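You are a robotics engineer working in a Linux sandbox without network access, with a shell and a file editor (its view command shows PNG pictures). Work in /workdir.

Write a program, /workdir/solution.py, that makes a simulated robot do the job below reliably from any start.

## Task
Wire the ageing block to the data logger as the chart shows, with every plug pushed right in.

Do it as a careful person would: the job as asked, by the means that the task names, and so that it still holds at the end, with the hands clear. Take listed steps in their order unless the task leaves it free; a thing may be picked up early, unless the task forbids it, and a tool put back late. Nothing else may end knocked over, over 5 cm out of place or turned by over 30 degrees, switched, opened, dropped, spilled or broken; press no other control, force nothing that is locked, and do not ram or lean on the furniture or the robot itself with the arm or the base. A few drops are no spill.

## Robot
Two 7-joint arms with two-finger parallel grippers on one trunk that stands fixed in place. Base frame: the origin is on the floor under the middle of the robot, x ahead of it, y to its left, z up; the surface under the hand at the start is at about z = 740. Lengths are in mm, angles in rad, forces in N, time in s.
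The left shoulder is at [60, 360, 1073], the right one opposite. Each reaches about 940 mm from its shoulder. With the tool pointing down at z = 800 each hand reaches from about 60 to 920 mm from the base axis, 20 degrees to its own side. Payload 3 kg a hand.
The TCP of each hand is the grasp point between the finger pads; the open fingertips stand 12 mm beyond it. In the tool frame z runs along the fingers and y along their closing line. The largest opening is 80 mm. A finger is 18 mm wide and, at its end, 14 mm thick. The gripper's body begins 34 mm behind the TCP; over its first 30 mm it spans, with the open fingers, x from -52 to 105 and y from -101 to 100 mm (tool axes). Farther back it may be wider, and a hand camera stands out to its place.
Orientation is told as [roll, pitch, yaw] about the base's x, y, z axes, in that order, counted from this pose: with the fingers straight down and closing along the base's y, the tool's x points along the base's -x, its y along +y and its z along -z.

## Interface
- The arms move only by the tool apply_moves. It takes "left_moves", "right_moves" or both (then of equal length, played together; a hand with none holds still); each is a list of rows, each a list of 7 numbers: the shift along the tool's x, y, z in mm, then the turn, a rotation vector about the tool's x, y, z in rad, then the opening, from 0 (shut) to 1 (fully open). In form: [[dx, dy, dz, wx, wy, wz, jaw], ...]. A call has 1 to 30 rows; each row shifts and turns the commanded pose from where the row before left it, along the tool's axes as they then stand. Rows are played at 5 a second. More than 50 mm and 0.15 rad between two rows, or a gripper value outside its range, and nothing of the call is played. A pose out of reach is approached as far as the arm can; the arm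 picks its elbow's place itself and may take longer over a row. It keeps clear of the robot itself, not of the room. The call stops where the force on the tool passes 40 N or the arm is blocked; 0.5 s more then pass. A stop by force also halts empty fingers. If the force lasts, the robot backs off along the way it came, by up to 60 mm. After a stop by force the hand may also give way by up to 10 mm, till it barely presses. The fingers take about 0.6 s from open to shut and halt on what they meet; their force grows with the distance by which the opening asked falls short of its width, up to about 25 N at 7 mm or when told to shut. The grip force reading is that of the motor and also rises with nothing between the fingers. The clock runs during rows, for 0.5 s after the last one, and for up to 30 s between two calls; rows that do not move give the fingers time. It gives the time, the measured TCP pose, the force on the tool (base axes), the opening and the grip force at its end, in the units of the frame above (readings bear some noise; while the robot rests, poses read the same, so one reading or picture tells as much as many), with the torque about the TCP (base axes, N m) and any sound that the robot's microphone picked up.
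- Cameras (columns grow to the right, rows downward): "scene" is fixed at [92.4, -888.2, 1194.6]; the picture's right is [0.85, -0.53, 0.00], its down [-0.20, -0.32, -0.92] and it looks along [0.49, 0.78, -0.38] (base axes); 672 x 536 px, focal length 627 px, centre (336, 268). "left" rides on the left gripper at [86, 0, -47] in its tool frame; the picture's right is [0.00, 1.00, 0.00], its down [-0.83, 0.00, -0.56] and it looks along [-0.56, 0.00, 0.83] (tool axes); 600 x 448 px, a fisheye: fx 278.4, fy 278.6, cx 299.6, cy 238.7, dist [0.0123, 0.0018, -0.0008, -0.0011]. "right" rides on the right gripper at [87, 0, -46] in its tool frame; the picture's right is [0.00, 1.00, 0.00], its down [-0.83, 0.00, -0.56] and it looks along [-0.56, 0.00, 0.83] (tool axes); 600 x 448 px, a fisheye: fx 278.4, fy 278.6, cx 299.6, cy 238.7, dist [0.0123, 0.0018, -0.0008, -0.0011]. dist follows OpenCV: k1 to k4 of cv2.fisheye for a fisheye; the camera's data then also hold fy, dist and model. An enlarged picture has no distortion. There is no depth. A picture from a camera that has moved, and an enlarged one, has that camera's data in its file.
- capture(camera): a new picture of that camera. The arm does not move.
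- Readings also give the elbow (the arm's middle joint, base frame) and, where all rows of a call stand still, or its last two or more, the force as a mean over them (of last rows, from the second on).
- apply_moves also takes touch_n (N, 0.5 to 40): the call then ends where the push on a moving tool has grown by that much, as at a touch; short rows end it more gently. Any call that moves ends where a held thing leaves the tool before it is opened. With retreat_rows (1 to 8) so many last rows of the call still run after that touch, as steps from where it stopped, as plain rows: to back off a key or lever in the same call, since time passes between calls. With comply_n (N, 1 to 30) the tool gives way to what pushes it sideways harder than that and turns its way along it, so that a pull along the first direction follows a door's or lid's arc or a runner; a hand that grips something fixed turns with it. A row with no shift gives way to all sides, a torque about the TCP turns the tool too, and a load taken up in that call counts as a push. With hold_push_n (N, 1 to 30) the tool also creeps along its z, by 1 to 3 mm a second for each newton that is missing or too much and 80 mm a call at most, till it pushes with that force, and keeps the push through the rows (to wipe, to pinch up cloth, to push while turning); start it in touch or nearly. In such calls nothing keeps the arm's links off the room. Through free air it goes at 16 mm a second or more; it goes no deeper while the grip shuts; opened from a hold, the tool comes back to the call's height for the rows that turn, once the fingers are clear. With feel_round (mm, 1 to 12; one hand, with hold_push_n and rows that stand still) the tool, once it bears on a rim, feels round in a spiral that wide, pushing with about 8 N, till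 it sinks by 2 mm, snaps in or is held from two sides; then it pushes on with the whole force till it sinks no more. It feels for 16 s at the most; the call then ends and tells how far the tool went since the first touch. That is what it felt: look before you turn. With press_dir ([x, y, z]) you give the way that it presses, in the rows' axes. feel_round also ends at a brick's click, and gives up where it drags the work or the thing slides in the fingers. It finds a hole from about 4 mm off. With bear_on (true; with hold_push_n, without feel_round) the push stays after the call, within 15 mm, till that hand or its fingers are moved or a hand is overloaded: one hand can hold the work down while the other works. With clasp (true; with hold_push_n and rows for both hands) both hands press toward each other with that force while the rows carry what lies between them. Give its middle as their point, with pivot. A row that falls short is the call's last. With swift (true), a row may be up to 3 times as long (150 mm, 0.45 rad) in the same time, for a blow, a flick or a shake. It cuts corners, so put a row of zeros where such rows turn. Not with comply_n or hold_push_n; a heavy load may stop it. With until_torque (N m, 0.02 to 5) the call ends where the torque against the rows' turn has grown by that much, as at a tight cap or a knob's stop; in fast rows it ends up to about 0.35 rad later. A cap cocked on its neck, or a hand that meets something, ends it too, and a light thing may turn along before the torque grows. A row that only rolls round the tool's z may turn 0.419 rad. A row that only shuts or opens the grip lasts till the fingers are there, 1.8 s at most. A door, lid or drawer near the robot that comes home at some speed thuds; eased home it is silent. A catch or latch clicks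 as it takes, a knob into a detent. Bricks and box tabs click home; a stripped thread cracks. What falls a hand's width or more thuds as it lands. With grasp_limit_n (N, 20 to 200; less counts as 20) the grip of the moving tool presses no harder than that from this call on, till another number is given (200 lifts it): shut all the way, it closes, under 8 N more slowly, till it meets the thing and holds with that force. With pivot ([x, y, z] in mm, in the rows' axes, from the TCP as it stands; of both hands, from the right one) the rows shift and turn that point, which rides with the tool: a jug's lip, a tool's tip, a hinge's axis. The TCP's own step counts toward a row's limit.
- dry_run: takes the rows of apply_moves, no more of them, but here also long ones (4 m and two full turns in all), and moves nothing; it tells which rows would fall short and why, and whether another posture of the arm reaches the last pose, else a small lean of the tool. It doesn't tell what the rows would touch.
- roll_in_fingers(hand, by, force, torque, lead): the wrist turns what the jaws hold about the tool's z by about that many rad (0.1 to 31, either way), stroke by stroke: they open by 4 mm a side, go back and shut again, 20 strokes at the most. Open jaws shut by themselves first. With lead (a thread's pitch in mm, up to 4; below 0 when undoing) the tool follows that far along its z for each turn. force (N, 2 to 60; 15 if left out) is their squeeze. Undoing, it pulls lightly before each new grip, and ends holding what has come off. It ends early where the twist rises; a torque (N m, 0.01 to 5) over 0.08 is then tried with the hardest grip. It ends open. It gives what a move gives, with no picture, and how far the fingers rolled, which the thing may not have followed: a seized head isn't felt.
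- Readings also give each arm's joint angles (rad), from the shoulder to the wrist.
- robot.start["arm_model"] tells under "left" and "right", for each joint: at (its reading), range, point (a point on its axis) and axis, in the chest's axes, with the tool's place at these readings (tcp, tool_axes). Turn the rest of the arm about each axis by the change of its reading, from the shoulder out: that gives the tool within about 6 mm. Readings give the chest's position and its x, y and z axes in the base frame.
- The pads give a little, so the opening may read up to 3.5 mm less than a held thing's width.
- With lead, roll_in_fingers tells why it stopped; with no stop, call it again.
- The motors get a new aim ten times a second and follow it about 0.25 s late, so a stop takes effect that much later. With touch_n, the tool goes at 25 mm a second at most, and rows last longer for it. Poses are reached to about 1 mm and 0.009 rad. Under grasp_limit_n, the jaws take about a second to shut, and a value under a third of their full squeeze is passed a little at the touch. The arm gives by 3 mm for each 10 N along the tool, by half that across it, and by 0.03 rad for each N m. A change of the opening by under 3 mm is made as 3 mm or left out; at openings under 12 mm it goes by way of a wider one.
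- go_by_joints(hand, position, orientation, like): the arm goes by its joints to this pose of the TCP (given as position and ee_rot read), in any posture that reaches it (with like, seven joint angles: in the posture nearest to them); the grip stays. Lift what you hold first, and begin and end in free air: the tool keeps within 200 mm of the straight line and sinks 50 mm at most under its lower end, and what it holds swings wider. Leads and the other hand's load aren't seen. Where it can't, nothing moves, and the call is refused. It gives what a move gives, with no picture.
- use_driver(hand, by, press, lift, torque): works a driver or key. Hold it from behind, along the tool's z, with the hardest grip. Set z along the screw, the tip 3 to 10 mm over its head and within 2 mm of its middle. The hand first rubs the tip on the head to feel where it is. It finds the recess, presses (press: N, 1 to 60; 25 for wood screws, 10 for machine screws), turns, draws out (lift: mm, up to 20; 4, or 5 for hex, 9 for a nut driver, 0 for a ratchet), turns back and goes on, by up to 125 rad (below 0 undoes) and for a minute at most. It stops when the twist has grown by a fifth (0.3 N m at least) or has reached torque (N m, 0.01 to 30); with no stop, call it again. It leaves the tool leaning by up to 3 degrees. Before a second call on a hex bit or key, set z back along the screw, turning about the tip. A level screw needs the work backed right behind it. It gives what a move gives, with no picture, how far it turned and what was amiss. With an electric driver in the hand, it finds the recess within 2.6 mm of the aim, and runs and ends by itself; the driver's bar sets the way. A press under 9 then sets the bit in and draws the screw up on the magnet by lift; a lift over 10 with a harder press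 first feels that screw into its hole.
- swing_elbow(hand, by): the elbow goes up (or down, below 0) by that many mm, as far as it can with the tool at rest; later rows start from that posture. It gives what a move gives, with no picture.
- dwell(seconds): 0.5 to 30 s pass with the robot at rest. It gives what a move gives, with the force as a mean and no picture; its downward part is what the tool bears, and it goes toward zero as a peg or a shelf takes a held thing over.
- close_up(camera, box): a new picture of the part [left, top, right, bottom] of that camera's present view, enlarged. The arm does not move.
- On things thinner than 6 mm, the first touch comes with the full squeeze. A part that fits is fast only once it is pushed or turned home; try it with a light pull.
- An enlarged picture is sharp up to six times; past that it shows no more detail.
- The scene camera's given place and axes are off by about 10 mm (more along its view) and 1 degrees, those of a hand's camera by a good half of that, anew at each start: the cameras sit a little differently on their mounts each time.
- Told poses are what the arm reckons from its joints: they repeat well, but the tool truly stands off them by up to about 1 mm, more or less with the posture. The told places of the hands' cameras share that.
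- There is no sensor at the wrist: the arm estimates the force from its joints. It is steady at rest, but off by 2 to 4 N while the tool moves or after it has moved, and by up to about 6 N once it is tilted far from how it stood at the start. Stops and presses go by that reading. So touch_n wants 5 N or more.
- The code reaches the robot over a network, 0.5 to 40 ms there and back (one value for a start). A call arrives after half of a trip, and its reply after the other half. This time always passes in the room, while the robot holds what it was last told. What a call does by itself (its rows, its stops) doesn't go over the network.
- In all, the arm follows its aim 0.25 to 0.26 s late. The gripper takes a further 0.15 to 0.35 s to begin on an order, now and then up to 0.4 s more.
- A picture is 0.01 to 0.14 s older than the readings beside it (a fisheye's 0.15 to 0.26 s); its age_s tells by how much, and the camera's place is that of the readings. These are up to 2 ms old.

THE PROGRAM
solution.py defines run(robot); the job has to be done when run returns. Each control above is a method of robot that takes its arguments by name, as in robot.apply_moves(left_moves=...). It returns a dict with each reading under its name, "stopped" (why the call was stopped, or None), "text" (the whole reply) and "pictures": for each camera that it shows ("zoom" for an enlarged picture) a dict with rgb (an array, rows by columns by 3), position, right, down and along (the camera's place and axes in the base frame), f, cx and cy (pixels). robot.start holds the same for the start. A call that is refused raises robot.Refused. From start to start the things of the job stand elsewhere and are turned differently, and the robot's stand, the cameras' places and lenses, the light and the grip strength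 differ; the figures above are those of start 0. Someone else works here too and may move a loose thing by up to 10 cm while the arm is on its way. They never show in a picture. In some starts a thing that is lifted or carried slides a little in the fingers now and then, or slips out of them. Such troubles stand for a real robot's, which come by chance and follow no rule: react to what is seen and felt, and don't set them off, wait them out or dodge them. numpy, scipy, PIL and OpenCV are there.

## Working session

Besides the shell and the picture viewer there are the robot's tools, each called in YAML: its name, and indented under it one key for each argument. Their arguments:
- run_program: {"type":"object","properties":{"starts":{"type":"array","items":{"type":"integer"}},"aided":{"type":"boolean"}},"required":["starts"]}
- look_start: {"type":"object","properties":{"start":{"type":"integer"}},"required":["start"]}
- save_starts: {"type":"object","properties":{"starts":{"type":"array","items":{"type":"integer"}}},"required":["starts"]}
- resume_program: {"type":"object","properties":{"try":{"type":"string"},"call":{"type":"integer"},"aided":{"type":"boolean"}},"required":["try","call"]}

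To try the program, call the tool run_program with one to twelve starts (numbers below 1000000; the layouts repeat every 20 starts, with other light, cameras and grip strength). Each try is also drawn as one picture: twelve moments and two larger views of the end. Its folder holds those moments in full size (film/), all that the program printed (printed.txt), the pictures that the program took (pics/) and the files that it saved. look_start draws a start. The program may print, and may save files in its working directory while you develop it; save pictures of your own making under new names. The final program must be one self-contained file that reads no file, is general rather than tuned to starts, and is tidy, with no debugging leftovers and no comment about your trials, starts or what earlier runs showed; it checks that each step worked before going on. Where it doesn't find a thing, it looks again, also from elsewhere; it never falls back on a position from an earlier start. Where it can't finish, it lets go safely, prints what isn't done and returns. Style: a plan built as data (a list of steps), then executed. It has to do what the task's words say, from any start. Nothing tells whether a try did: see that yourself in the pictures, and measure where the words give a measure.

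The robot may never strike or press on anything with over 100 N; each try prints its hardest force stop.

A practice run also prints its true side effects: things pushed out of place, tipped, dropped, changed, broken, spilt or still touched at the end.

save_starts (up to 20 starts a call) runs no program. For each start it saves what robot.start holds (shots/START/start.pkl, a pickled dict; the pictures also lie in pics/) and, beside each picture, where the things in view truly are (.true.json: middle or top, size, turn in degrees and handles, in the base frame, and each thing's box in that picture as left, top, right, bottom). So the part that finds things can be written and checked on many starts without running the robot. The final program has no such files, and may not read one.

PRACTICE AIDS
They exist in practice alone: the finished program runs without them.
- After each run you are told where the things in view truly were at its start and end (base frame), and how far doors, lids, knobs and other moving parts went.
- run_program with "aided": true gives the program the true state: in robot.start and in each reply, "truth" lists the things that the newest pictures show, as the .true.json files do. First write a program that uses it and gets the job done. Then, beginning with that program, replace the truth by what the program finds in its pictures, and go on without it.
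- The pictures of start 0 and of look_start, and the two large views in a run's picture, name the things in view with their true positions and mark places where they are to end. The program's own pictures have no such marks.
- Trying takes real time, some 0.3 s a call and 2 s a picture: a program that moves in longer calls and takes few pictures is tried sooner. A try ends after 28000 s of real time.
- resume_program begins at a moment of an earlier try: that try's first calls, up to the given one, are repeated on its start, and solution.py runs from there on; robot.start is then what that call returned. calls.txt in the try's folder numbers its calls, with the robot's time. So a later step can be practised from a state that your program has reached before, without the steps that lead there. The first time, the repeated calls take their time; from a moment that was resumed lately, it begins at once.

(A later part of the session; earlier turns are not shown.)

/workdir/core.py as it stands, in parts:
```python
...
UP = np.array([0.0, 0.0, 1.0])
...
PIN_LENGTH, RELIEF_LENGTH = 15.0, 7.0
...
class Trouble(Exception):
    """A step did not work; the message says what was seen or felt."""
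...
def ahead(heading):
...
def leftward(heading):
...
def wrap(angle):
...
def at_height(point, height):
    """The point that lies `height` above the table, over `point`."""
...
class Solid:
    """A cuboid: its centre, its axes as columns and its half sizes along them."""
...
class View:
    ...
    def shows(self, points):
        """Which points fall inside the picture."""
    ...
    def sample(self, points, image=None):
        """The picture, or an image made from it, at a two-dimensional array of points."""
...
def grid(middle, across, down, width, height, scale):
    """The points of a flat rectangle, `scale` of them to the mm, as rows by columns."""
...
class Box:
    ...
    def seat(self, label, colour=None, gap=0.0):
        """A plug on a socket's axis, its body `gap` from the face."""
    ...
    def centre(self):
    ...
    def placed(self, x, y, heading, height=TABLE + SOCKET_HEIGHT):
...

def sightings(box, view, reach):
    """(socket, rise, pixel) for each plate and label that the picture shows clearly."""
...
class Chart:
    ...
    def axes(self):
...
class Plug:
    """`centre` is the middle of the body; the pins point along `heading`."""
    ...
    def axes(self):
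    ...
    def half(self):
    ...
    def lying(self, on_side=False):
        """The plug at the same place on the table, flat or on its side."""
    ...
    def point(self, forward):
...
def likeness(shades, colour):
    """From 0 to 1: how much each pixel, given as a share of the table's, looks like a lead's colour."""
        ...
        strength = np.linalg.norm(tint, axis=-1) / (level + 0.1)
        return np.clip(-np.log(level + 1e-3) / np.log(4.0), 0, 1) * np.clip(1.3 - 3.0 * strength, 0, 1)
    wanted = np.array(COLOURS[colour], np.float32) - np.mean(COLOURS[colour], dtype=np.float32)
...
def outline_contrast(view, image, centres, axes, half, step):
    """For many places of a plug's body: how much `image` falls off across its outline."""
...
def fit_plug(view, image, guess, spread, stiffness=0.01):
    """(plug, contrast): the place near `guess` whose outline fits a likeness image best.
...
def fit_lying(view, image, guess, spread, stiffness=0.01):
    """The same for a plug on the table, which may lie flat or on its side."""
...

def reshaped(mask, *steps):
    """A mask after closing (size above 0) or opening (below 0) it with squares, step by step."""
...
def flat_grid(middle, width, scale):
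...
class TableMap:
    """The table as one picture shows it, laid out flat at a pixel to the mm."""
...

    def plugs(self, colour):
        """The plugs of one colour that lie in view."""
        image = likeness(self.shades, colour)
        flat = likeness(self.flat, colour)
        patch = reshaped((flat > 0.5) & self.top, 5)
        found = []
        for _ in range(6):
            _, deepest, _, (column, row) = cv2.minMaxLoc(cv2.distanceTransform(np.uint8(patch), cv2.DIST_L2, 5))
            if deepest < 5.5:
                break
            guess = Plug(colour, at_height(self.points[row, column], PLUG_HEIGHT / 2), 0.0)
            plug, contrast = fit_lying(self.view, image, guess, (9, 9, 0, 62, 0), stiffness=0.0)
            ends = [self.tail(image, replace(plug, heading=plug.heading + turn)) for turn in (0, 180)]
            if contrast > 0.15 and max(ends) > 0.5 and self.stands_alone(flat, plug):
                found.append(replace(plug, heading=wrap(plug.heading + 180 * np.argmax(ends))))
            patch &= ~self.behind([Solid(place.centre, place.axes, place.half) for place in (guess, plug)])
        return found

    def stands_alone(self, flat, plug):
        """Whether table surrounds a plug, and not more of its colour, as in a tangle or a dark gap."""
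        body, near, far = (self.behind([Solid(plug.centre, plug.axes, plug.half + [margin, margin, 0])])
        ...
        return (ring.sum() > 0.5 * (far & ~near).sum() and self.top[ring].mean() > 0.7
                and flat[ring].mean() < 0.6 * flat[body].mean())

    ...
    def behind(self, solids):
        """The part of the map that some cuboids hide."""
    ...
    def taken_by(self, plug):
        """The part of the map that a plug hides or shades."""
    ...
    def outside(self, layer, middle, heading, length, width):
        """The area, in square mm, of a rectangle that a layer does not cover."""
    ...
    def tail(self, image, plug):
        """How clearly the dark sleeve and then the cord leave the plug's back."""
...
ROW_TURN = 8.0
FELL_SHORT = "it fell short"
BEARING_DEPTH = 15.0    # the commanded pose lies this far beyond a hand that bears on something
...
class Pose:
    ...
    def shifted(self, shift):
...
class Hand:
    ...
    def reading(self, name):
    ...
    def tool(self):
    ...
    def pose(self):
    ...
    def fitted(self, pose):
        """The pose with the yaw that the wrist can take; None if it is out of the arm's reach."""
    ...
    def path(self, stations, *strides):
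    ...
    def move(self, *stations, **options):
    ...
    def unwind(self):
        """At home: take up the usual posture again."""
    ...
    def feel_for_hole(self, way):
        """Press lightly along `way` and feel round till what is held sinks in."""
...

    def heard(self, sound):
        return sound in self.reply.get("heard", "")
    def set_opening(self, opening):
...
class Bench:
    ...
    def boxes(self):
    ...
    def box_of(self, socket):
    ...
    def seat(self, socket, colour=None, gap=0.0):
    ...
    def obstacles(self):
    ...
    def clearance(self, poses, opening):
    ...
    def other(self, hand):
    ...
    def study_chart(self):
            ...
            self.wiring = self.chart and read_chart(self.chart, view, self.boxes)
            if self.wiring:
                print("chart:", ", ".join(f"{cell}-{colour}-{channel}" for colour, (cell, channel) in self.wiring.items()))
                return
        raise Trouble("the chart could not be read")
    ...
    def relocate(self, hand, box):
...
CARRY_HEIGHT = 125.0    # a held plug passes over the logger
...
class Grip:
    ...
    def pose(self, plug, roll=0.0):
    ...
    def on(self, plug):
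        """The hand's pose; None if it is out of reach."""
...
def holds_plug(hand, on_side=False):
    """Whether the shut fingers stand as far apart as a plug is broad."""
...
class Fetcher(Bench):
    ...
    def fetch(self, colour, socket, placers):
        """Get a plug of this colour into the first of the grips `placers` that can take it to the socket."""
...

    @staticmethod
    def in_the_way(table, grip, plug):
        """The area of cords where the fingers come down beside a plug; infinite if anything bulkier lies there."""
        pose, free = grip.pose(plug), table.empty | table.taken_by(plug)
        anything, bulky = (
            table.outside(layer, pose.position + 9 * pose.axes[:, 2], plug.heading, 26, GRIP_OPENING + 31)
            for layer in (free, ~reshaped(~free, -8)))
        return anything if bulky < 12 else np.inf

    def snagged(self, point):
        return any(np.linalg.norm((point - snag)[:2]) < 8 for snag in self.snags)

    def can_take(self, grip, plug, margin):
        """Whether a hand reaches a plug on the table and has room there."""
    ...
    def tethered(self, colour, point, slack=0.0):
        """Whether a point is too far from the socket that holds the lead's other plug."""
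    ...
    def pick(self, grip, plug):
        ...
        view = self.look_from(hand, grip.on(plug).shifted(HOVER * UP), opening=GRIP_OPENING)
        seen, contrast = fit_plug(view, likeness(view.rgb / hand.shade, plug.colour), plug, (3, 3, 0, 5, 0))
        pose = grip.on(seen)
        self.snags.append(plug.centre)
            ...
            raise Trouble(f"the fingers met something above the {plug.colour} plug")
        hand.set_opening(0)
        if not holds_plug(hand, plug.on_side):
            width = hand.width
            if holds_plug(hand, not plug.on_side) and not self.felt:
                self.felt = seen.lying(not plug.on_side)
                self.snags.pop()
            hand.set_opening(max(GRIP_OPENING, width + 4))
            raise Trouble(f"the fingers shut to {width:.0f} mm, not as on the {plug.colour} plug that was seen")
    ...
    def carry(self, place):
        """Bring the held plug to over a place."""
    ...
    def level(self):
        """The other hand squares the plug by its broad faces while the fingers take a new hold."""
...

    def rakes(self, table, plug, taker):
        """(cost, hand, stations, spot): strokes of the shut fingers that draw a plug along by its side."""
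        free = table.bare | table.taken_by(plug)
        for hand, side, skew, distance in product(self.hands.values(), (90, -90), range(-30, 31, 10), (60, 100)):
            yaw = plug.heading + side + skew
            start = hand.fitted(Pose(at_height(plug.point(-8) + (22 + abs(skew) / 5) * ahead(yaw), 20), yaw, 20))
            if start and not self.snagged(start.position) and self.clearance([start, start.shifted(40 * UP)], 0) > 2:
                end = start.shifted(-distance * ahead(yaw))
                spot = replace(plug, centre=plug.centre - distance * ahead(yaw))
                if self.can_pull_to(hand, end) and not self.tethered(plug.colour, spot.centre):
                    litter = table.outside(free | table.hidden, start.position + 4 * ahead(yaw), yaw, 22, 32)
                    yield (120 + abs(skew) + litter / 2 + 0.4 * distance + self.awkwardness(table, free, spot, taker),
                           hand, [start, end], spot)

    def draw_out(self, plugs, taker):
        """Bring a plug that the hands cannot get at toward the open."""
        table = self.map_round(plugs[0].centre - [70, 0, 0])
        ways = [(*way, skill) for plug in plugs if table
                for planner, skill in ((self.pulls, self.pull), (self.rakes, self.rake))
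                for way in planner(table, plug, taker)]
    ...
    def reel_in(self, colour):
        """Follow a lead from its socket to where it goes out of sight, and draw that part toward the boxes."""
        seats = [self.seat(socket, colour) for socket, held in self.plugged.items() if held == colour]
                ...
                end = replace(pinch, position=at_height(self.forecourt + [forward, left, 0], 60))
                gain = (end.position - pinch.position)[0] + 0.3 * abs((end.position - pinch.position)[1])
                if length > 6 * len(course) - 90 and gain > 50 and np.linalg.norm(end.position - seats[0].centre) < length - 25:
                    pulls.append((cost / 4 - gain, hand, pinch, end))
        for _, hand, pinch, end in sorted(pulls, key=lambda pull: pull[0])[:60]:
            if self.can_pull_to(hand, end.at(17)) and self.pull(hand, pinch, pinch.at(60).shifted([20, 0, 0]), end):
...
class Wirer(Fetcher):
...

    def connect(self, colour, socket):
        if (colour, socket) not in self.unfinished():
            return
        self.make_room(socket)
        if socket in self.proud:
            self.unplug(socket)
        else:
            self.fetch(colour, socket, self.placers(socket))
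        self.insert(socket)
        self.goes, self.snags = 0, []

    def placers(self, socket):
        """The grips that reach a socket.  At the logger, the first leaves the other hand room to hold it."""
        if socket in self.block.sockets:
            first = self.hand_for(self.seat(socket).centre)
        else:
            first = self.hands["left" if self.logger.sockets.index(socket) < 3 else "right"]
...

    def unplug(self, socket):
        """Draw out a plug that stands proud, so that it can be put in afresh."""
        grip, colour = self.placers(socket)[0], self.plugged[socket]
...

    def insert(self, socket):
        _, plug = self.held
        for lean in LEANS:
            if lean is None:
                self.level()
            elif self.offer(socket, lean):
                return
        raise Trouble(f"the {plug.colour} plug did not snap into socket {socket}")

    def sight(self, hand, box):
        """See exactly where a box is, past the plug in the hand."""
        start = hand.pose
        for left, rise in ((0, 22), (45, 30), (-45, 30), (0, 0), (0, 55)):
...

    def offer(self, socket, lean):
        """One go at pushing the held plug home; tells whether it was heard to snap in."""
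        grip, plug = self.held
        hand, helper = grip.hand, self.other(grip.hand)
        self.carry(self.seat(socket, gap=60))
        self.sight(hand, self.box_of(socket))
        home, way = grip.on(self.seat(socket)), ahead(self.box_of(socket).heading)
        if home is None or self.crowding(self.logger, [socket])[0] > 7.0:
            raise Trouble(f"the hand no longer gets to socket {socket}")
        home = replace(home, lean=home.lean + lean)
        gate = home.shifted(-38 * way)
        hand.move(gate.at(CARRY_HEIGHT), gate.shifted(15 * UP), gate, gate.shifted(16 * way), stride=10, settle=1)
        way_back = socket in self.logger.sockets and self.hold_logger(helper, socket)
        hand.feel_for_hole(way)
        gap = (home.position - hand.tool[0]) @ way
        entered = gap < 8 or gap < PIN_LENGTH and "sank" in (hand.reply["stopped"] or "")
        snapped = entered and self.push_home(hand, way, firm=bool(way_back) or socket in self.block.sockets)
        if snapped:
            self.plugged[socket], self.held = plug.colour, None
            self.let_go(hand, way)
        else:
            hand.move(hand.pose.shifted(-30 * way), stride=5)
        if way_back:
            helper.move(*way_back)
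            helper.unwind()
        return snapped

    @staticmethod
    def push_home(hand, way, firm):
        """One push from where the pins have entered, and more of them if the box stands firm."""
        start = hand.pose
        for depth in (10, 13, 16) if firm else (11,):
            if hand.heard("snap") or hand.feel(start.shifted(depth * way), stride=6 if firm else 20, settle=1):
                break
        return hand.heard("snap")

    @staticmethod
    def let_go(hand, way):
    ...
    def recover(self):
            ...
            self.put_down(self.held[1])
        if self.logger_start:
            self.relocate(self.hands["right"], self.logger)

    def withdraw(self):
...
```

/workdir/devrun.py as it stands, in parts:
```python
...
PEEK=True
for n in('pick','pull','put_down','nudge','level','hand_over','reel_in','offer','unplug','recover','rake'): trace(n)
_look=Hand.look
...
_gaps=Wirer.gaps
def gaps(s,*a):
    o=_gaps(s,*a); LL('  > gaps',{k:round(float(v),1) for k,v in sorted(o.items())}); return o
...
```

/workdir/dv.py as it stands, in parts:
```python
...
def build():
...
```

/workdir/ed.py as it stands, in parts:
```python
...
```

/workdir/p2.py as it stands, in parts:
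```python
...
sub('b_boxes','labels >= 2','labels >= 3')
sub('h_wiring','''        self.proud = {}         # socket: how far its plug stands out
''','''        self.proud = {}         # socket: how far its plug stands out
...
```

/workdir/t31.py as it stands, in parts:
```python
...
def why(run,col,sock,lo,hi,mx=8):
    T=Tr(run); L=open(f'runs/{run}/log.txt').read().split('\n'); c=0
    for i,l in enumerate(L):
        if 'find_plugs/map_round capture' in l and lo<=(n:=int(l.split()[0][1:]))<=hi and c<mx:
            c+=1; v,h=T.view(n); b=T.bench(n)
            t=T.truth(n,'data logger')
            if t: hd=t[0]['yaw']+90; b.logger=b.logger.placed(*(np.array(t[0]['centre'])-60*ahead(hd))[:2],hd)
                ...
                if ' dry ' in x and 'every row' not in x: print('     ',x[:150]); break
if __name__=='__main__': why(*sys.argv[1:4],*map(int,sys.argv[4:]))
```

View /workdir/v/m.png

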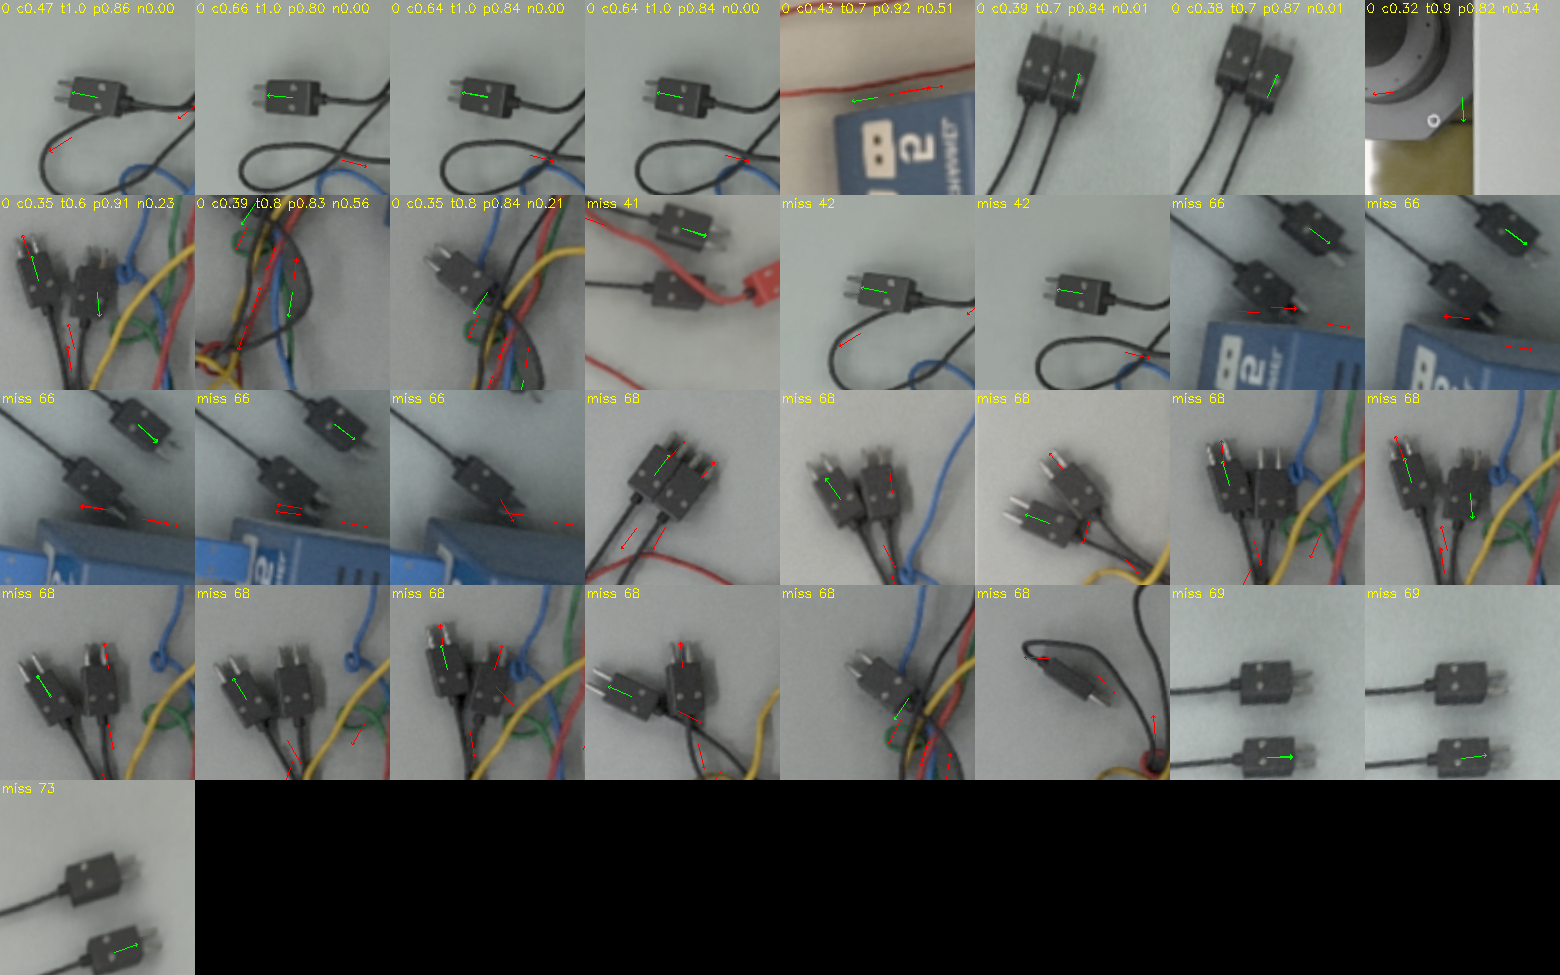

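```bash
cd /workdir; cat > t46.py <<'E'
from t44 import *
from t31 import fingers
have={(r['run'],r['n'],r['j']) for r in R if r['c']=='black' and r['err']<6}
S=[m for m in M if m[2]=='black' and (m[0],m[1],m[-1]) not in have]
ims=[];Ts={}
for run,n,c,*q,j in [S[i] for i in(3,5,8,9,11,14,18,19,21)]:
    T=Ts.get(run) or Ts.setdefault(run,Tr(run)); v,h=T.view(n); b=T.bench(n)
    t=TableMap(v,h.shade,b.obstacles()+fingers(v),380); image=likeness(t.shades,'black')
    G=flat_grid(at_height(q,6),110,1.7); a=v.sample(G,image)
    tp=tplug(T.truth(n,'black plug')[j]); 
    print(run,n,'true contrast',[round(float(outline_contrast(v,image,tp.centre[None],tp.axes[None],tp.half,s)[0]),2) for s in(2.2,.7)],round(fit_plug(v,image,tp,(1,1,0,2,0))[1],2),'cands',[(round(r['err']),round(r['con'],2),round(r['deep'],2)) for r in pickle.load(open('det2.pkl','rb'))[0] if r['run']==run and r['n']==n and r['c']=='black'])
    ims+=[gam(np.uint8(v.sample(G))[...,::-1].copy()),cv2.applyColorMap(np.uint8(a*255),cv2.COLORMAP_JET)]
mont(ims,'v/m.png',6)
E
python t46.py
```

```text
038_start66 160 true contrast [0.26, 0.13] 0.15 cands [(8, 0.16, 0.37), (1, 0.23, 0.36), (17, 0.13, 0.34), (1, 0.23, 0.22), (8, 0.16, 0.21), (17, 0.13, 0.21), (13, 0.11, 0.2), (48, 0.12, 0.19)]
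038_start66 295 true contrast [0.35, 0.17] 0.18 cands [(1, 0.26, 0.47), (8, 0.19, 0.43), (15, 0.09, 0.25), (8, 0.18, 0.23), (2, 0.24, 0.21), (15, 0.09, 0.19), (41, 0.08, 0.16), (48, 0.07, 0.14)]
038_start68 215 true contrast [0.2, 0.08] 0.11 cands [(3, 0.22, 0.36), (8, 0.19, 0.31), (3, 0.21, 0.27), (34, 0.2, 0.24), (45, 0.26, 0.2), (14, 0.16, 0.18), (16, 0.14, 0.17)]
038_start68 294 true contrast [0.15, 0.08] 0.09 cands [(72, 0.2, 0.52), (118, 0.22, 0.47), (2, 0.16, 0.45), (184, 0.19, 0.42), (144, 0.21, 0.39), (10, 0.1, 0.35), (43, 0.17, 0.27), (6, 0.1, 0.2)]
038_start68 529 true contrast [0.19, 0.1] 0.13 cands [(60, 0.19, 0.55), (129, 0.18, 0.53), (2, 0.17, 0.41), (80, 0.23, 0.4), (6, 0.18, 0.32), (13, 0.16, 0.23), (41, 0.19, 0.2), (49, 0.16, 0.17)]
038_start68 607 true contrast [0.1, 0.06] 0.09 cands [(92, 0.23, 0.48), (3, 0.18, 0.46), (141, 0.23, 0.43), (58, 0.21, 0.34), (9, 0.11, 0.33), (43, 0.18, 0.31), (56, 0.17, 0.24), (295, 0.09, 0.22)]
038_start68 855 true contrast [0.09, 0.03] 0.03 cands [(20, 0.19, 0.4), (66, 0.28, 0.38), (26, 0.23, 0.37), (64, 0.2, 0.28), (108, 0.19, 0.27), (236, 0.09, 0.23), (116, 0.15, 0.23), (91, 0.2, 0.21)]
038_start69 223 true contrast [0.47, 0.19] 0.28 cands [(2, 0.28, 0.42), (7, 0.36, 0.41), (328, 0.16, 0.18), (2, 0.28, 0.17)]
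038_start73 102 true contrast [0.55, 0.23] 0.25 cands [(1, 0.25, 0.44), (7, 0.28, 0.41), (6, 0.22, 0.23), (8, 0.27, 0.23), (354, 0.23, 0.2), (381, 0.14, 0.17)]
```

View /workdir/v/m.png

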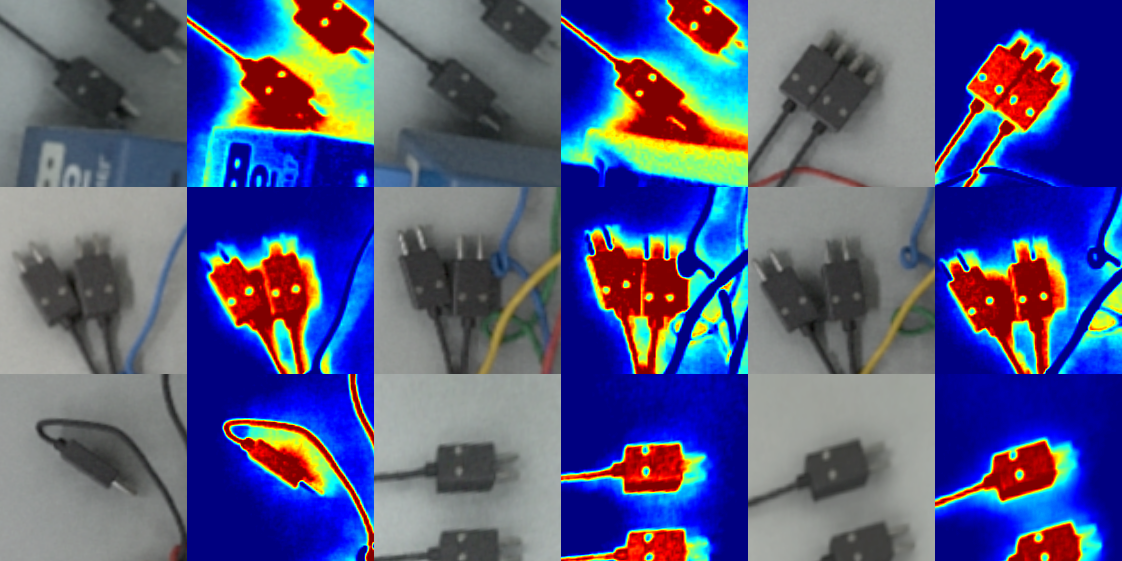

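```bash
cd /workdir; ./sm2 038_start68; grep -n "^== (\|checkpoint" runs/038_start68/log.txt | cut -c1-70 | sed -n 5,32p | paste - - | cut -c1-120; python ov2.py 038_start68:180-620
```

```text
start68  4:greC=po 5:gre4=po 6:bluD=npo 7:blu5=pdpo 8:red2=upo 9:redA=updpo 10:bla3=p!A.rp!A.rp!A.r# 11:blaE=nnp!A.rp!A.rup!A.r# 12:yelB=po 13:yel1=poFLo 14:rest=n 15:insp= 16:blaE=nnp!A.rkp!A.rup!A.r# 17:bla3=p!A.rp!A.rp!A.r# 18:rest=n 19:insp= 20:blaE=nnp!A.rkp!A.rp!B.r# 21:bla3=kupo 22:rest=n 23:insp= 24:blaE=npdp!B.rp!B.rp!A.r# 25:rest=n 26:insp= 27:with=!C. | 12345ABCD strayed 33 real 2669
      A the fingers shut to  mm, not as on the  plug that was seen
      B the fingers met something above the  plug
      C the  plug is not right in socket E
46:== checkpoint 4 call 39	47:== ('connect', 'green', 'C') t 78.0
71:== checkpoint 5 call 58	72:== ('connect', 'green', '4') t 109.7
96:== checkpoint 6 call 77	97:== ('connect', 'blue', 'D') t 139.9
133:== checkpoint 7 call 106	134:== ('connect', 'blue', '5') t 196.7
188:== checkpoint 8 call 152	189:== ('connect', 'red', '2') t 277.4
237:== checkpoint 9 call 194	238:== ('connect', 'red', 'A') t 353.5
307:== checkpoint 10 call 254	308:== ('connect', 'black', '3') t 452.6
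373:== checkpoint 11 call 308	374:== ('connect', 'black', 'E') t 547.3
470:== checkpoint 12 call 388	471:== ('connect', 'yellow', 'B') t 684.3
496:== checkpoint 13 call 408	497:== ('connect', 'yellow', '1') t 717.4
557:== checkpoint 14 call 460	558:== ('restore_logger',) t 830.4
570:== checkpoint 15 call 469	571:== ('inspect',) t 854.3
580:== checkpoint 16 call 475	581:== ('connect', 'black', 'E') t 870.1
707:== checkpoint 17 call 584	708:== ('connect', 'black', '3') t 1077.6
```

View /workdir/v/m.png

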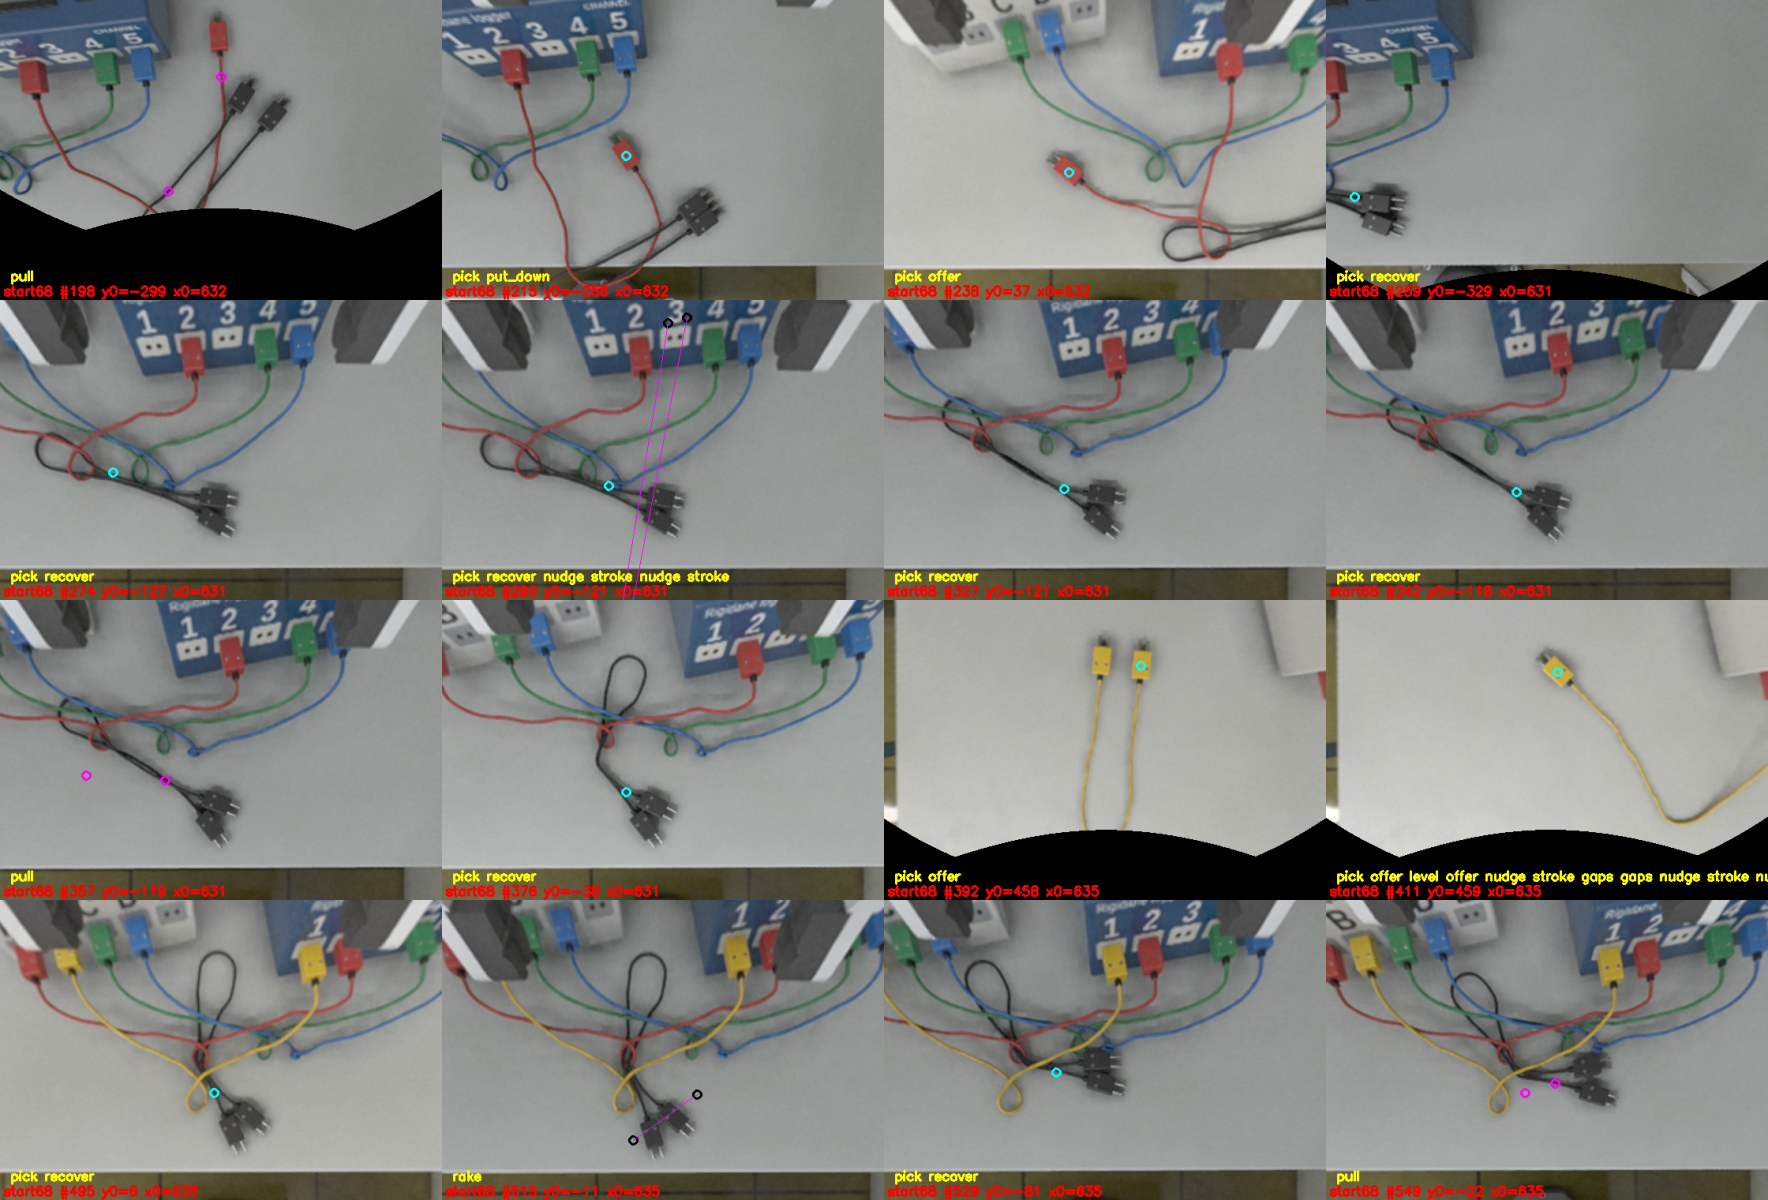

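```bash
cd /workdir; cat > p3.py <<'E'
from ed import *
sub('d_leads','''np.clip(-np.log(level + 1e-3) / np.log(4.0), 0, 1)''','''np.clip(-np.log(level + 1e-3) / np.log(4.0), 0, 1.4)''')
sub('d_leads','''def reshaped(mask''','''def looks_solid(view, image, plug):
    """Whether a fitted plug has a clear outline, a plain top and an end, unlike a bundle of cords."""
    forward, left, up = plug.axes.T
    top = view.sample(grid(plug.centre + plug.half[2] * up, forward, left, *(2 * plug.half[:2] - [5, 4]), 1), image)
    beyond = view.sample(grid(plug.point(36), forward, left, 10, 16, 1), image).max(axis=0).min()
    outline = outline_contrast(view, image, plug.centre[None], plug.axes[None], plug.half, 2.2)[0]
    if plug.colour != "black":      # shadows have no colour, so more may pass
        return outline > 0.25 and np.percentile(top, 35) > 0.6 * top.mean() > 0.25
    return outline > 0.25 and np.percentile(top, 10) > 0.65 * top.mean() > beyond


def reshaped(mask''')
between('d_leads','    def plugs(self, colour):','    def stands_alone','''    def plugs(self, colour):
        """The plugs of one colour that lie in view."""
        image, flat = likeness(self.shades, colour), likeness(self.flat, colour)
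        blobs = (cv2.blur(flat, (13, 13)) - cv2.blur(flat, (41, 41))) * reshaped((flat > 0.45) & self.top, 5, -9)
        found = []
        for _ in range(10):
            _, strength, _, (column, row) = cv2.minMaxLoc(blobs)
            if strength < 0.12:
                break
            guess = Plug(colour, at_height(self.points[row, column], PLUG_HEIGHT / 2), 0.0)
            plug, _ = fit_lying(self.view, image, guess, (8, 8, 0, 62, 0), stiffness=0.0)
            plug = max(plug, replace(plug, heading=wrap(plug.heading + 180)), key=lambda way: self.tail(image, way))
            if (all(np.linalg.norm(plug.centre - other.centre) > 12 for other in found) and self.tail(image, plug) > 0.5
                    and looks_solid(self.view, image, plug) and self.stands_alone(flat, plug)):
                found.append(plug)
            blobs[self.behind([Solid(plug.centre, plug.axes, plug.half + [3, 2, 0])])] = 0
            cv2.circle(blobs, (column, row), 9, 0, -1)
        return found

''')
sub('d_leads','flat[ring].mean() < 0.6 * flat[body].mean()','flat[ring].mean() < 0.63 * flat[body].mean()')
E
python p3.py; cat > t47.py <<'E'
"""end-to-end detection score"""
from rp import *
import os
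from multiprocessing import Pool
from t31 import fingers
def job(run):
    out=[]
    try: T=Tr(run); T.states[0]
    except Exception: return out
    N=[int(l.split()[0][1:]) for l in open(f'runs/{run}/log.txt') if 'map_round capture' in l]
    if len(N)>30: N=N[::len(N)//30+1]
    for n in N:
        try: v,h=T.view(n); b=T.bench(n)
        except Exception as e: continue
        t=T.truth(n,'data logger')
        if t: hd=t[0]['yaw']+90; b.logger=b.logger.placed(*(np.array(t[0]['centre'])-60*ahead(hd))[:2],hd)
        t=TableMap(v,h.shade,b.obstacles()+fingers(v),380)
        for c in sys.argv[1].split(','):
            TT=T.truth(n,c+' plug'); tr=[np.array(x['centre']) for x in TT]; P=t.plugs(c)
            for p in P:
                if np.linalg.norm((p.centre-v.position)[:2])<260:
                    e=min([np.linalg.norm(q-p.point(4)) for q in tr],default=99); out.append((c,'ok' if e<6 else 'off' if e<11 else 'false',run,n,p.centre))
            for q in tr:
                if q[2]<756 and np.linalg.norm((q-v.position)[:2])<240 and not t.at(t.hidden,q) and v.shows(q+np.array([[40,0,0],[-40,0,0],[0,40,0],[0,-40,0]])).all() and not any(np.linalg.norm(q-p.point(4))<11 for p in P): out.append((c,'miss',run,n,q))
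    return out
if __name__=='__main__':
    import collections
    runs=[r for r in sorted(os.listdir('runs')) if r[:3] in sys.argv[2].split(',')]
    with Pool(2) as P: O=sum(P.map(job,runs),[])
    print(sorted(collections.Counter(o[:2] for o in O).items()))
    ims=[];Ts={}
    for c,k,run,n,p in [o for o in O if o[1] in('miss','false')][:40]:
        T=Ts.get(run) or Ts.setdefault(run,Tr(run)); v,h=T.view(n)
        im=gam(np.uint8(v.sample(flat_grid(at_height(p,6),110,1.4)))[...,::-1].copy()); cv2.putText(im,f'{c} {k} {run[-2:]}',(1,12),0,.42,(0,255,255),1); ims.append(im)
    mont(ims,'v/m.png',8)
E
time python t47.py black,blue,green,red,yellow 034,035,038
```

```text
[(('black', 'false'), 8), (('black', 'miss'), 18), (('black', 'off'), 14), (('black', 'ok'), 238), (('blue', 'false'), 1), (('blue', 'miss'), 1), (('blue', 'off'), 1), (('blue', 'ok'), 239), (('green', 'miss'), 9), (('green', 'off'), 2), (('green', 'ok'), 147), (('red', 'false'), 1), (('red', 'off'), 5), (('red', 'ok'), 220), (('yellow', 'false'), 4), (('yellow', 'miss'), 1), (('yellow', 'ok'), 248)]
real	7m3.607s
user	12m48.341s
sys	0m10.412s
```

View /workdir/v/m.png

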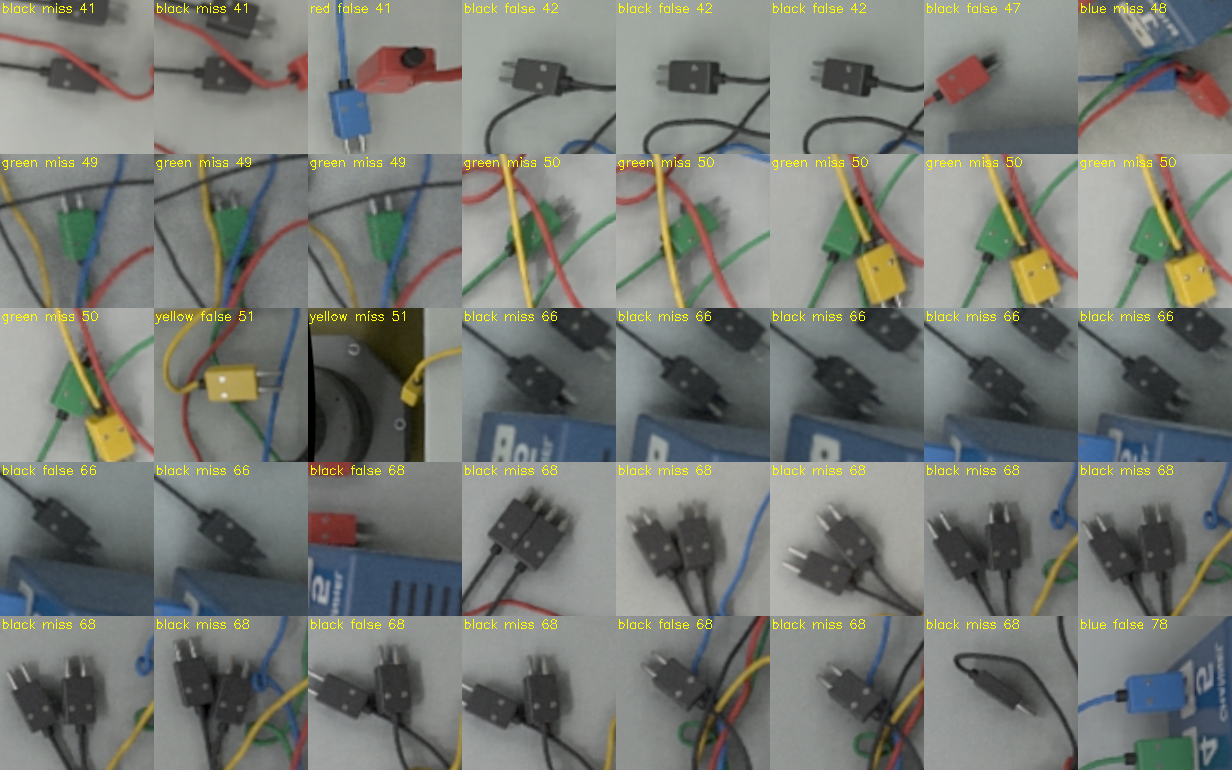

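```bash
cd /workdir; cat > p4.py <<'E'
from ed import *
sub('d_leads','''np.log(4.0), 0, 1.4)''','''np.log(4.0), 0, 1.6)''')
sub('d_leads','''    if plug.colour != "black":      # shadows have no colour, so more may pass
        return outline > 0.25 and np.percentile(top, 35) > 0.6 * top.mean() > 0.25
    return outline > 0.25 and np.percentile(top, 10) > 0.65 * top.mean() > beyond
''','''    if plug.colour != "black":      # no shadow passes for it, so a part of it may be covered
        return outline > 0.25 and np.percentile(top, 35) > 0.5
    return outline > 0.24 and np.percentile(top, 10) > top.mean() - 0.3 > beyond
''')
sub('d_leads','flat[ring].mean() < 0.63 * flat[body].mean()','flat[ring].mean() < flat[body].mean() - 0.3')

# picking: a plug that is not what it seemed is passed over
sub('g_fetch','''        seen, contrast = fit_plug(view, likeness(view.rgb / hand.shade, plug.colour), plug, (3, 3, 0, 5, 0))
''','''        seen, contrast = fit_plug(view, likeness(view.rgb / hand.shade, plug.colour), plug, (3, 3, 0, 5, 0))
''')
between('g_fetch','    def rakes(self','    def draw_out','''    def rakes(self, table, plug, taker):
        """(cost, hand, stations, spot): strokes of the shut fingers that draw a plug along by its side or its pins."""
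        free = table.bare | table.taken_by(plug)
        passable = ~reshaped(~(free | table.hidden), -8)
        starts = [(plug.point(-8) + (22 + abs(skew) / 5) * ahead(plug.heading + side + skew), side + skew, abs(skew))
                  for side, skew in product((90, -90), range(-30, 31, 10))]
        starts += [(plug.point(44) + left * leftward(plug.heading), 0, 20) for left in (-6, 0, 6)]
        for hand, (point, turn, cost), distance in product(self.hands.values(), starts, (70, 100)):
            way = ahead(plug.heading + turn)
            start = hand.fitted(Pose(at_height(point, 20), plug.heading + turn, 20))
            if start and not self.snagged(start.position) and self.clearance([start, start.shifted(40 * UP)], 0) > 2:
                end, spot = start.shifted(-distance * way), replace(plug, centre=plug.centre - (distance - 7) * way)
                if self.can_pull_to(hand, end) and not self.tethered(plug.colour, spot.centre):
                    litter = (table.outside(free | table.hidden, start.position + 4 * way, start.yaw, 22, 32)
                              + table.outside(passable, (plug.centre + spot.centre) / 2, start.yaw, distance, 20))
                    yield (120 + cost + litter / 2 + 0.4 * distance + self.awkwardness(table, free, spot, taker),
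                           hand, [start, end], spot)

''')
between('g_fetch','                gain = (end.position','        for _, hand, pinch, end in sorted','''                x, y, _ = end.position - pinch.position
                gain, span = max(x, -x / 2) + 0.3 * abs(y), np.linalg.norm(end.position - seats[0].centre)
                if length > 6 * len(course) - 90 and gain > 50 and span < length - 25:
                    pulls.append((cost / 4 - gain, hand, pinch, end))
''')
sub('g_fetch','and draw that part toward the boxes."""','and draw that part before the boxes."""')

between('h_wiring','    def connect(self','    def placers','''    def connect(self, colour, socket):
        if socket in self.proud:
            self.inspect()
        if (colour, socket) not in self.unfinished():
            return
        self.make_room(socket)
        if socket in self.proud:
            self.retake(socket)
        else:
            self.fetch(colour, socket, self.placers(socket))
        self.insert(socket)
        self.goes, self.snags = 0, []
        if socket in self.proud:
            raise Trouble(f"the {colour} plug sticks short of home")

''')
sub('h_wiring','''    def unplug(self, socket):
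        """Draw out a plug that stands proud, so that it can be put in afresh."""''','''    def retake(self, socket):
        """Take a new hold of a plug that stands proud, and push it on."""''')
sub('h_wiring','''        hand.set_opening(0)
        del self.plugged[socket], self.proud[socket]
        if not holds_plug(hand):
            raise Trouble(f"there is no plug to take hold of at socket {socket}")
        self.held = grip, Plug(colour, self.forecourt, 0.0).lying()
        hand.move(pose.shifted(-30 * ahead(pose.yaw)), stride=5)
''','''        hand.set_opening(0)
        if not holds_plug(hand):
            raise Trouble(f"the fingers did not get hold of the plug at socket {socket}")
        del self.plugged[socket], self.proud[socket]
        self.held = grip, Plug(colour, self.forecourt, 0.0).lying()
        self.press(socket, entered=True)
''')
between('h_wiring','    def insert(self','    def sight','''    def insert(self, socket):
        for lean in LEANS:
            if not self.held:
                return
            if lean is None:
                self.level()
            else:
                self.offer(socket, lean)
        if self.held:
            raise Trouble(f"the {self.held[1].colour} plug did not go into socket {socket}")

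''')
between('h_wiring','    def offer(self','    @staticmethod\n    def push_home','''    def offer(self, socket, lean):
        """Bring the held plug up to its socket and have one go at pushing it home."""
        grip, _ = self.held
        self.carry(self.seat(socket, gap=60))
        self.sight(grip.hand, self.box_of(socket))
        home, way = grip.on(self.seat(socket)), ahead(self.box_of(socket).heading)
        if home is None or self.crowding(self.logger, [socket])[0] > MOST_CROWDING + 1:
            raise Trouble(f"the hand no longer gets to socket {socket}")
        gate = replace(home, lean=home.lean + lean).shifted(-38 * way)
        grip.hand.move(gate.at(CARRY_HEIGHT), gate.shifted(15 * UP), gate, gate.shifted(16 * way), stride=10, settle=1)
        self.press(socket)

    def press(self, socket, entered=False):
        """Push the held plug home.  It is let go if it snaps in or sticks, and drawn back if it doesn't."""
        grip, plug = self.held
        hand, helper, way = grip.hand, self.other(grip.hand), ahead(self.box_of(socket).heading)
        way_back = None
        if socket in self.logger.sockets:
            self.logger_start = self.logger_start or self.logger
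            way_back = self.hold_logger(helper, socket)
        if not entered:
            hand.feel_for_hole(way)
            gap = (grip.pose(self.seat(socket)).position - hand.tool[0]) @ way
            entered = gap < 8 or gap < PIN_LENGTH and "sank" in (hand.reply["stopped"] or "")
        snapped = entered and self.push_home(hand, way, firm=bool(way_back) or socket in self.block.sockets)
        if snapped or self.sticks(hand, way):
            self.plugged[socket], self.held = plug.colour, None
            if not snapped:
                self.proud[socket] = 2 * SEATED_GAP
            self.let_go(hand, way)
        else:
            hand.move(hand.pose.shifted(-16 * way), stride=8)
        if way_back:
            helper.move(*way_back)
            helper.unwind()

''')
between('h_wiring','    @staticmethod\n    def let_go','    def gaps','''    @staticmethod
    def sticks(hand, way):
        """Whether the socket holds the plug against a short pull."""
        hand.move(hand.eased(way).shifted(-14 * way), stride=5, settle=2)
        return hand.reading("force") @ way > 10

    @staticmethod
    def let_go(hand, way):
        hand.move(hand.eased(way), settle=1)
        hand.set_opening(RELEASE_OPENING)
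        hand.move(hand.pose.shifted(40 * UP - 8 * way), stride=12)

''')
sub('e_hand','''    def heard(self, sound):''','''    def eased(self, way):
        """The commanded pose at which the hand no longer pushes or pulls along `way`."""
        return self.pose.shifted(GIVE * (self.reading("force") @ way) * way)

    def heard(self, sound):''')
sub('e_hand','''FELL_SHORT = ''','''GIVE = 0.33             # mm for each newton
FELL_SHORT = ''')
sub('h_wiring','''        if self.logger_start:
            self.relocate(self.hands["right"], self.logger)
''','''        if self.wiring:
            self.relocate(self.hands["right"], self.logger)
''')
E
python p4.py; sed -i "s/'offer','unplug'/'offer','retake'/" devrun.py; sed -i "s/unplug='X'/retake='X'/" sm2; python -c "import dv"; python lint.py; time python t47.py black 034,035,038
```

```text
unknown attrs set()
long [1636, 1680, 1691]
[(('black', 'false'), 11), (('black', 'miss'), 11), (('black', 'off'), 22), (('black', 'ok'), 237)]
real	4m25.867s
user	8m10.894s
sys	0m11.781s
```

```bash
cd /workdir; for f in runs/03[678]*/log.txt; do awk -v f=$(basename $(dirname $f)) '/> stroke/{s=$3" "$4" "$5" "$6; n=0} /\/nudge [lr] /{n++; if(n==3){ g=($0~/passed its limit/)?"FORCE":""; match($0,/F \[[^]]*\]/); print f,s,substr($0,RSTART,RLENGTH),g}}' $f; done | sort -k3,3n -k4,4n | awk '$3==0 || /FORCE/' | cut -c5-
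```

```text
start78 right 0 -80 12 F [-0.4, 2.6, 0.0] FORCE
start78 right 0 -80 12 F [-9.9, -2.9, -0.8] 
start78 right 0 -80 16 F [-1.8, 1.7, 1.2] FORCE
start78 right 0 -80 16 F [-3.2, -0.5, 2.7] FORCE
start78 right 0 -80 68 F [-2.5, 2.2, -1.3] FORCE
start78 right 0 -80 72 F [-0.4, 1.0, -0.5] FORCE
start76 right 0 -20 8 F [-14.9, 0.9, -2.0] 
start78 right 0 -20 8 F [-12.0, -1.2, 0.9] 
start69 right 0 0 24 F [-12.6, 0.6, -2.0] 
start76 right 0 0 24 F [-13.2, 2.1, -2.3] 
start77 right 0 0 12 F [-12.7, 0.9, 0.7] 
start77 right 0 0 40 F [-16.9, 0.1, 2.4] 
start73 right 0 80 8 F [-2.0, 1.3, -0.9] FORCE
start76 right 0 80 4 F [-11.5, -1.1, 0.3] 
start79 right 0 80 8 F [-12.3, 4.0, -1.2] 
```

```bash
cd /workdir; grep "checkpoint [789] " runs/038_start78/log.txt; cat > solution.py <<'E'
import sys; sys.path.insert(0,'/workdir')
from devrun import dev
def run(robot): dev(robot,resume=('038_start78',7),stop=9)
E
```

```text
== checkpoint 7 call 137
== checkpoint 8 call 260
== checkpoint 9 call 369
```

resume_program:
  try: "038_start78"
  call: 137
  aided: true

```text
start 78: the program ran to its end; ended at 696 s after 212 calls; force stops 5, the hardest at 40 N; side effects: none; picture: runs/039_start78/film.png
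truly, at the start (base frame, mm): red lead middle [331.0, -262.0, 742.0]; red plug middle [469.0, -289.0, 746.0], turned -111.0 degrees; red plug middle [451.0, -335.0, 746.0], turned -111.0 degrees; yellow lead middle [534.0, 306.0, 742.0]; yellow plug middle [655.0, 324.0, 746.0], turned -67.0 degrees; yellow plug middle [674.0, 278.0, 746.0], turned -67.0 degrees; green lead middle [426.0, -2.0, 742.0]; green plug middle [459.0, -139.0, 746.0], turned -177.0 degrees; green plug middle [409.0, -142.0, 746.0], turned -177.0 degrees; blue lead middle [394.0, 249.0, 742.0]; blue plug middle [532.0, 279.0, 746.0], turned -88.0 degrees; blue plug middle [534.0, 229.0, 746.0], turned -88.0 degrees; black lead middle [544.0, -373.0, 742.0]; black plug middle [665.0, -300.0, 746.0], turned -69.0 degrees; black plug middle [683.0, -347.0, 746.0], turned -69.0 degrees; ageing block middle [553.0, 91.0, 800.0], turned -87.0 degrees
truly, at the end (base frame, mm): red lead middle [344.0, 33.0, 749.0]; red plug middle [477.0, 168.0, 785.0], turned -88.0 degrees; red plug middle [399.0, -172.0, 746.0], turned -155.0 degrees; yellow lead middle [534.0, 306.0, 742.0]; yellow plug middle [655.0, 324.0, 746.0], turned -67.0 degrees; yellow plug middle [674.0, 278.0, 746.0], turned -67.0 degrees; green lead middle [440.0, -64.0, 767.0]; green plug middle [528.0, -192.0, 785.0], turned -83.0 degrees; green plug middle [479.0, 88.0, 785.0], turned -87.0 degrees; blue lead middle [381.0, 166.0, 749.0]; blue plug middle [529.0, 278.0, 746.0], turned -75.0 degrees; blue plug middle [482.0, 49.0, 785.0], turned -88.0 degrees; black lead middle [544.0, -373.0, 742.0]; black plug middle [665.0, -300.0, 746.0], turned -69.0 degrees; black plug middle [683.0, -347.0, 746.0], turned -69.0 degrees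; ageing block middle [554.0, 91.0, 800.0], turned -88.0 degrees
4
```

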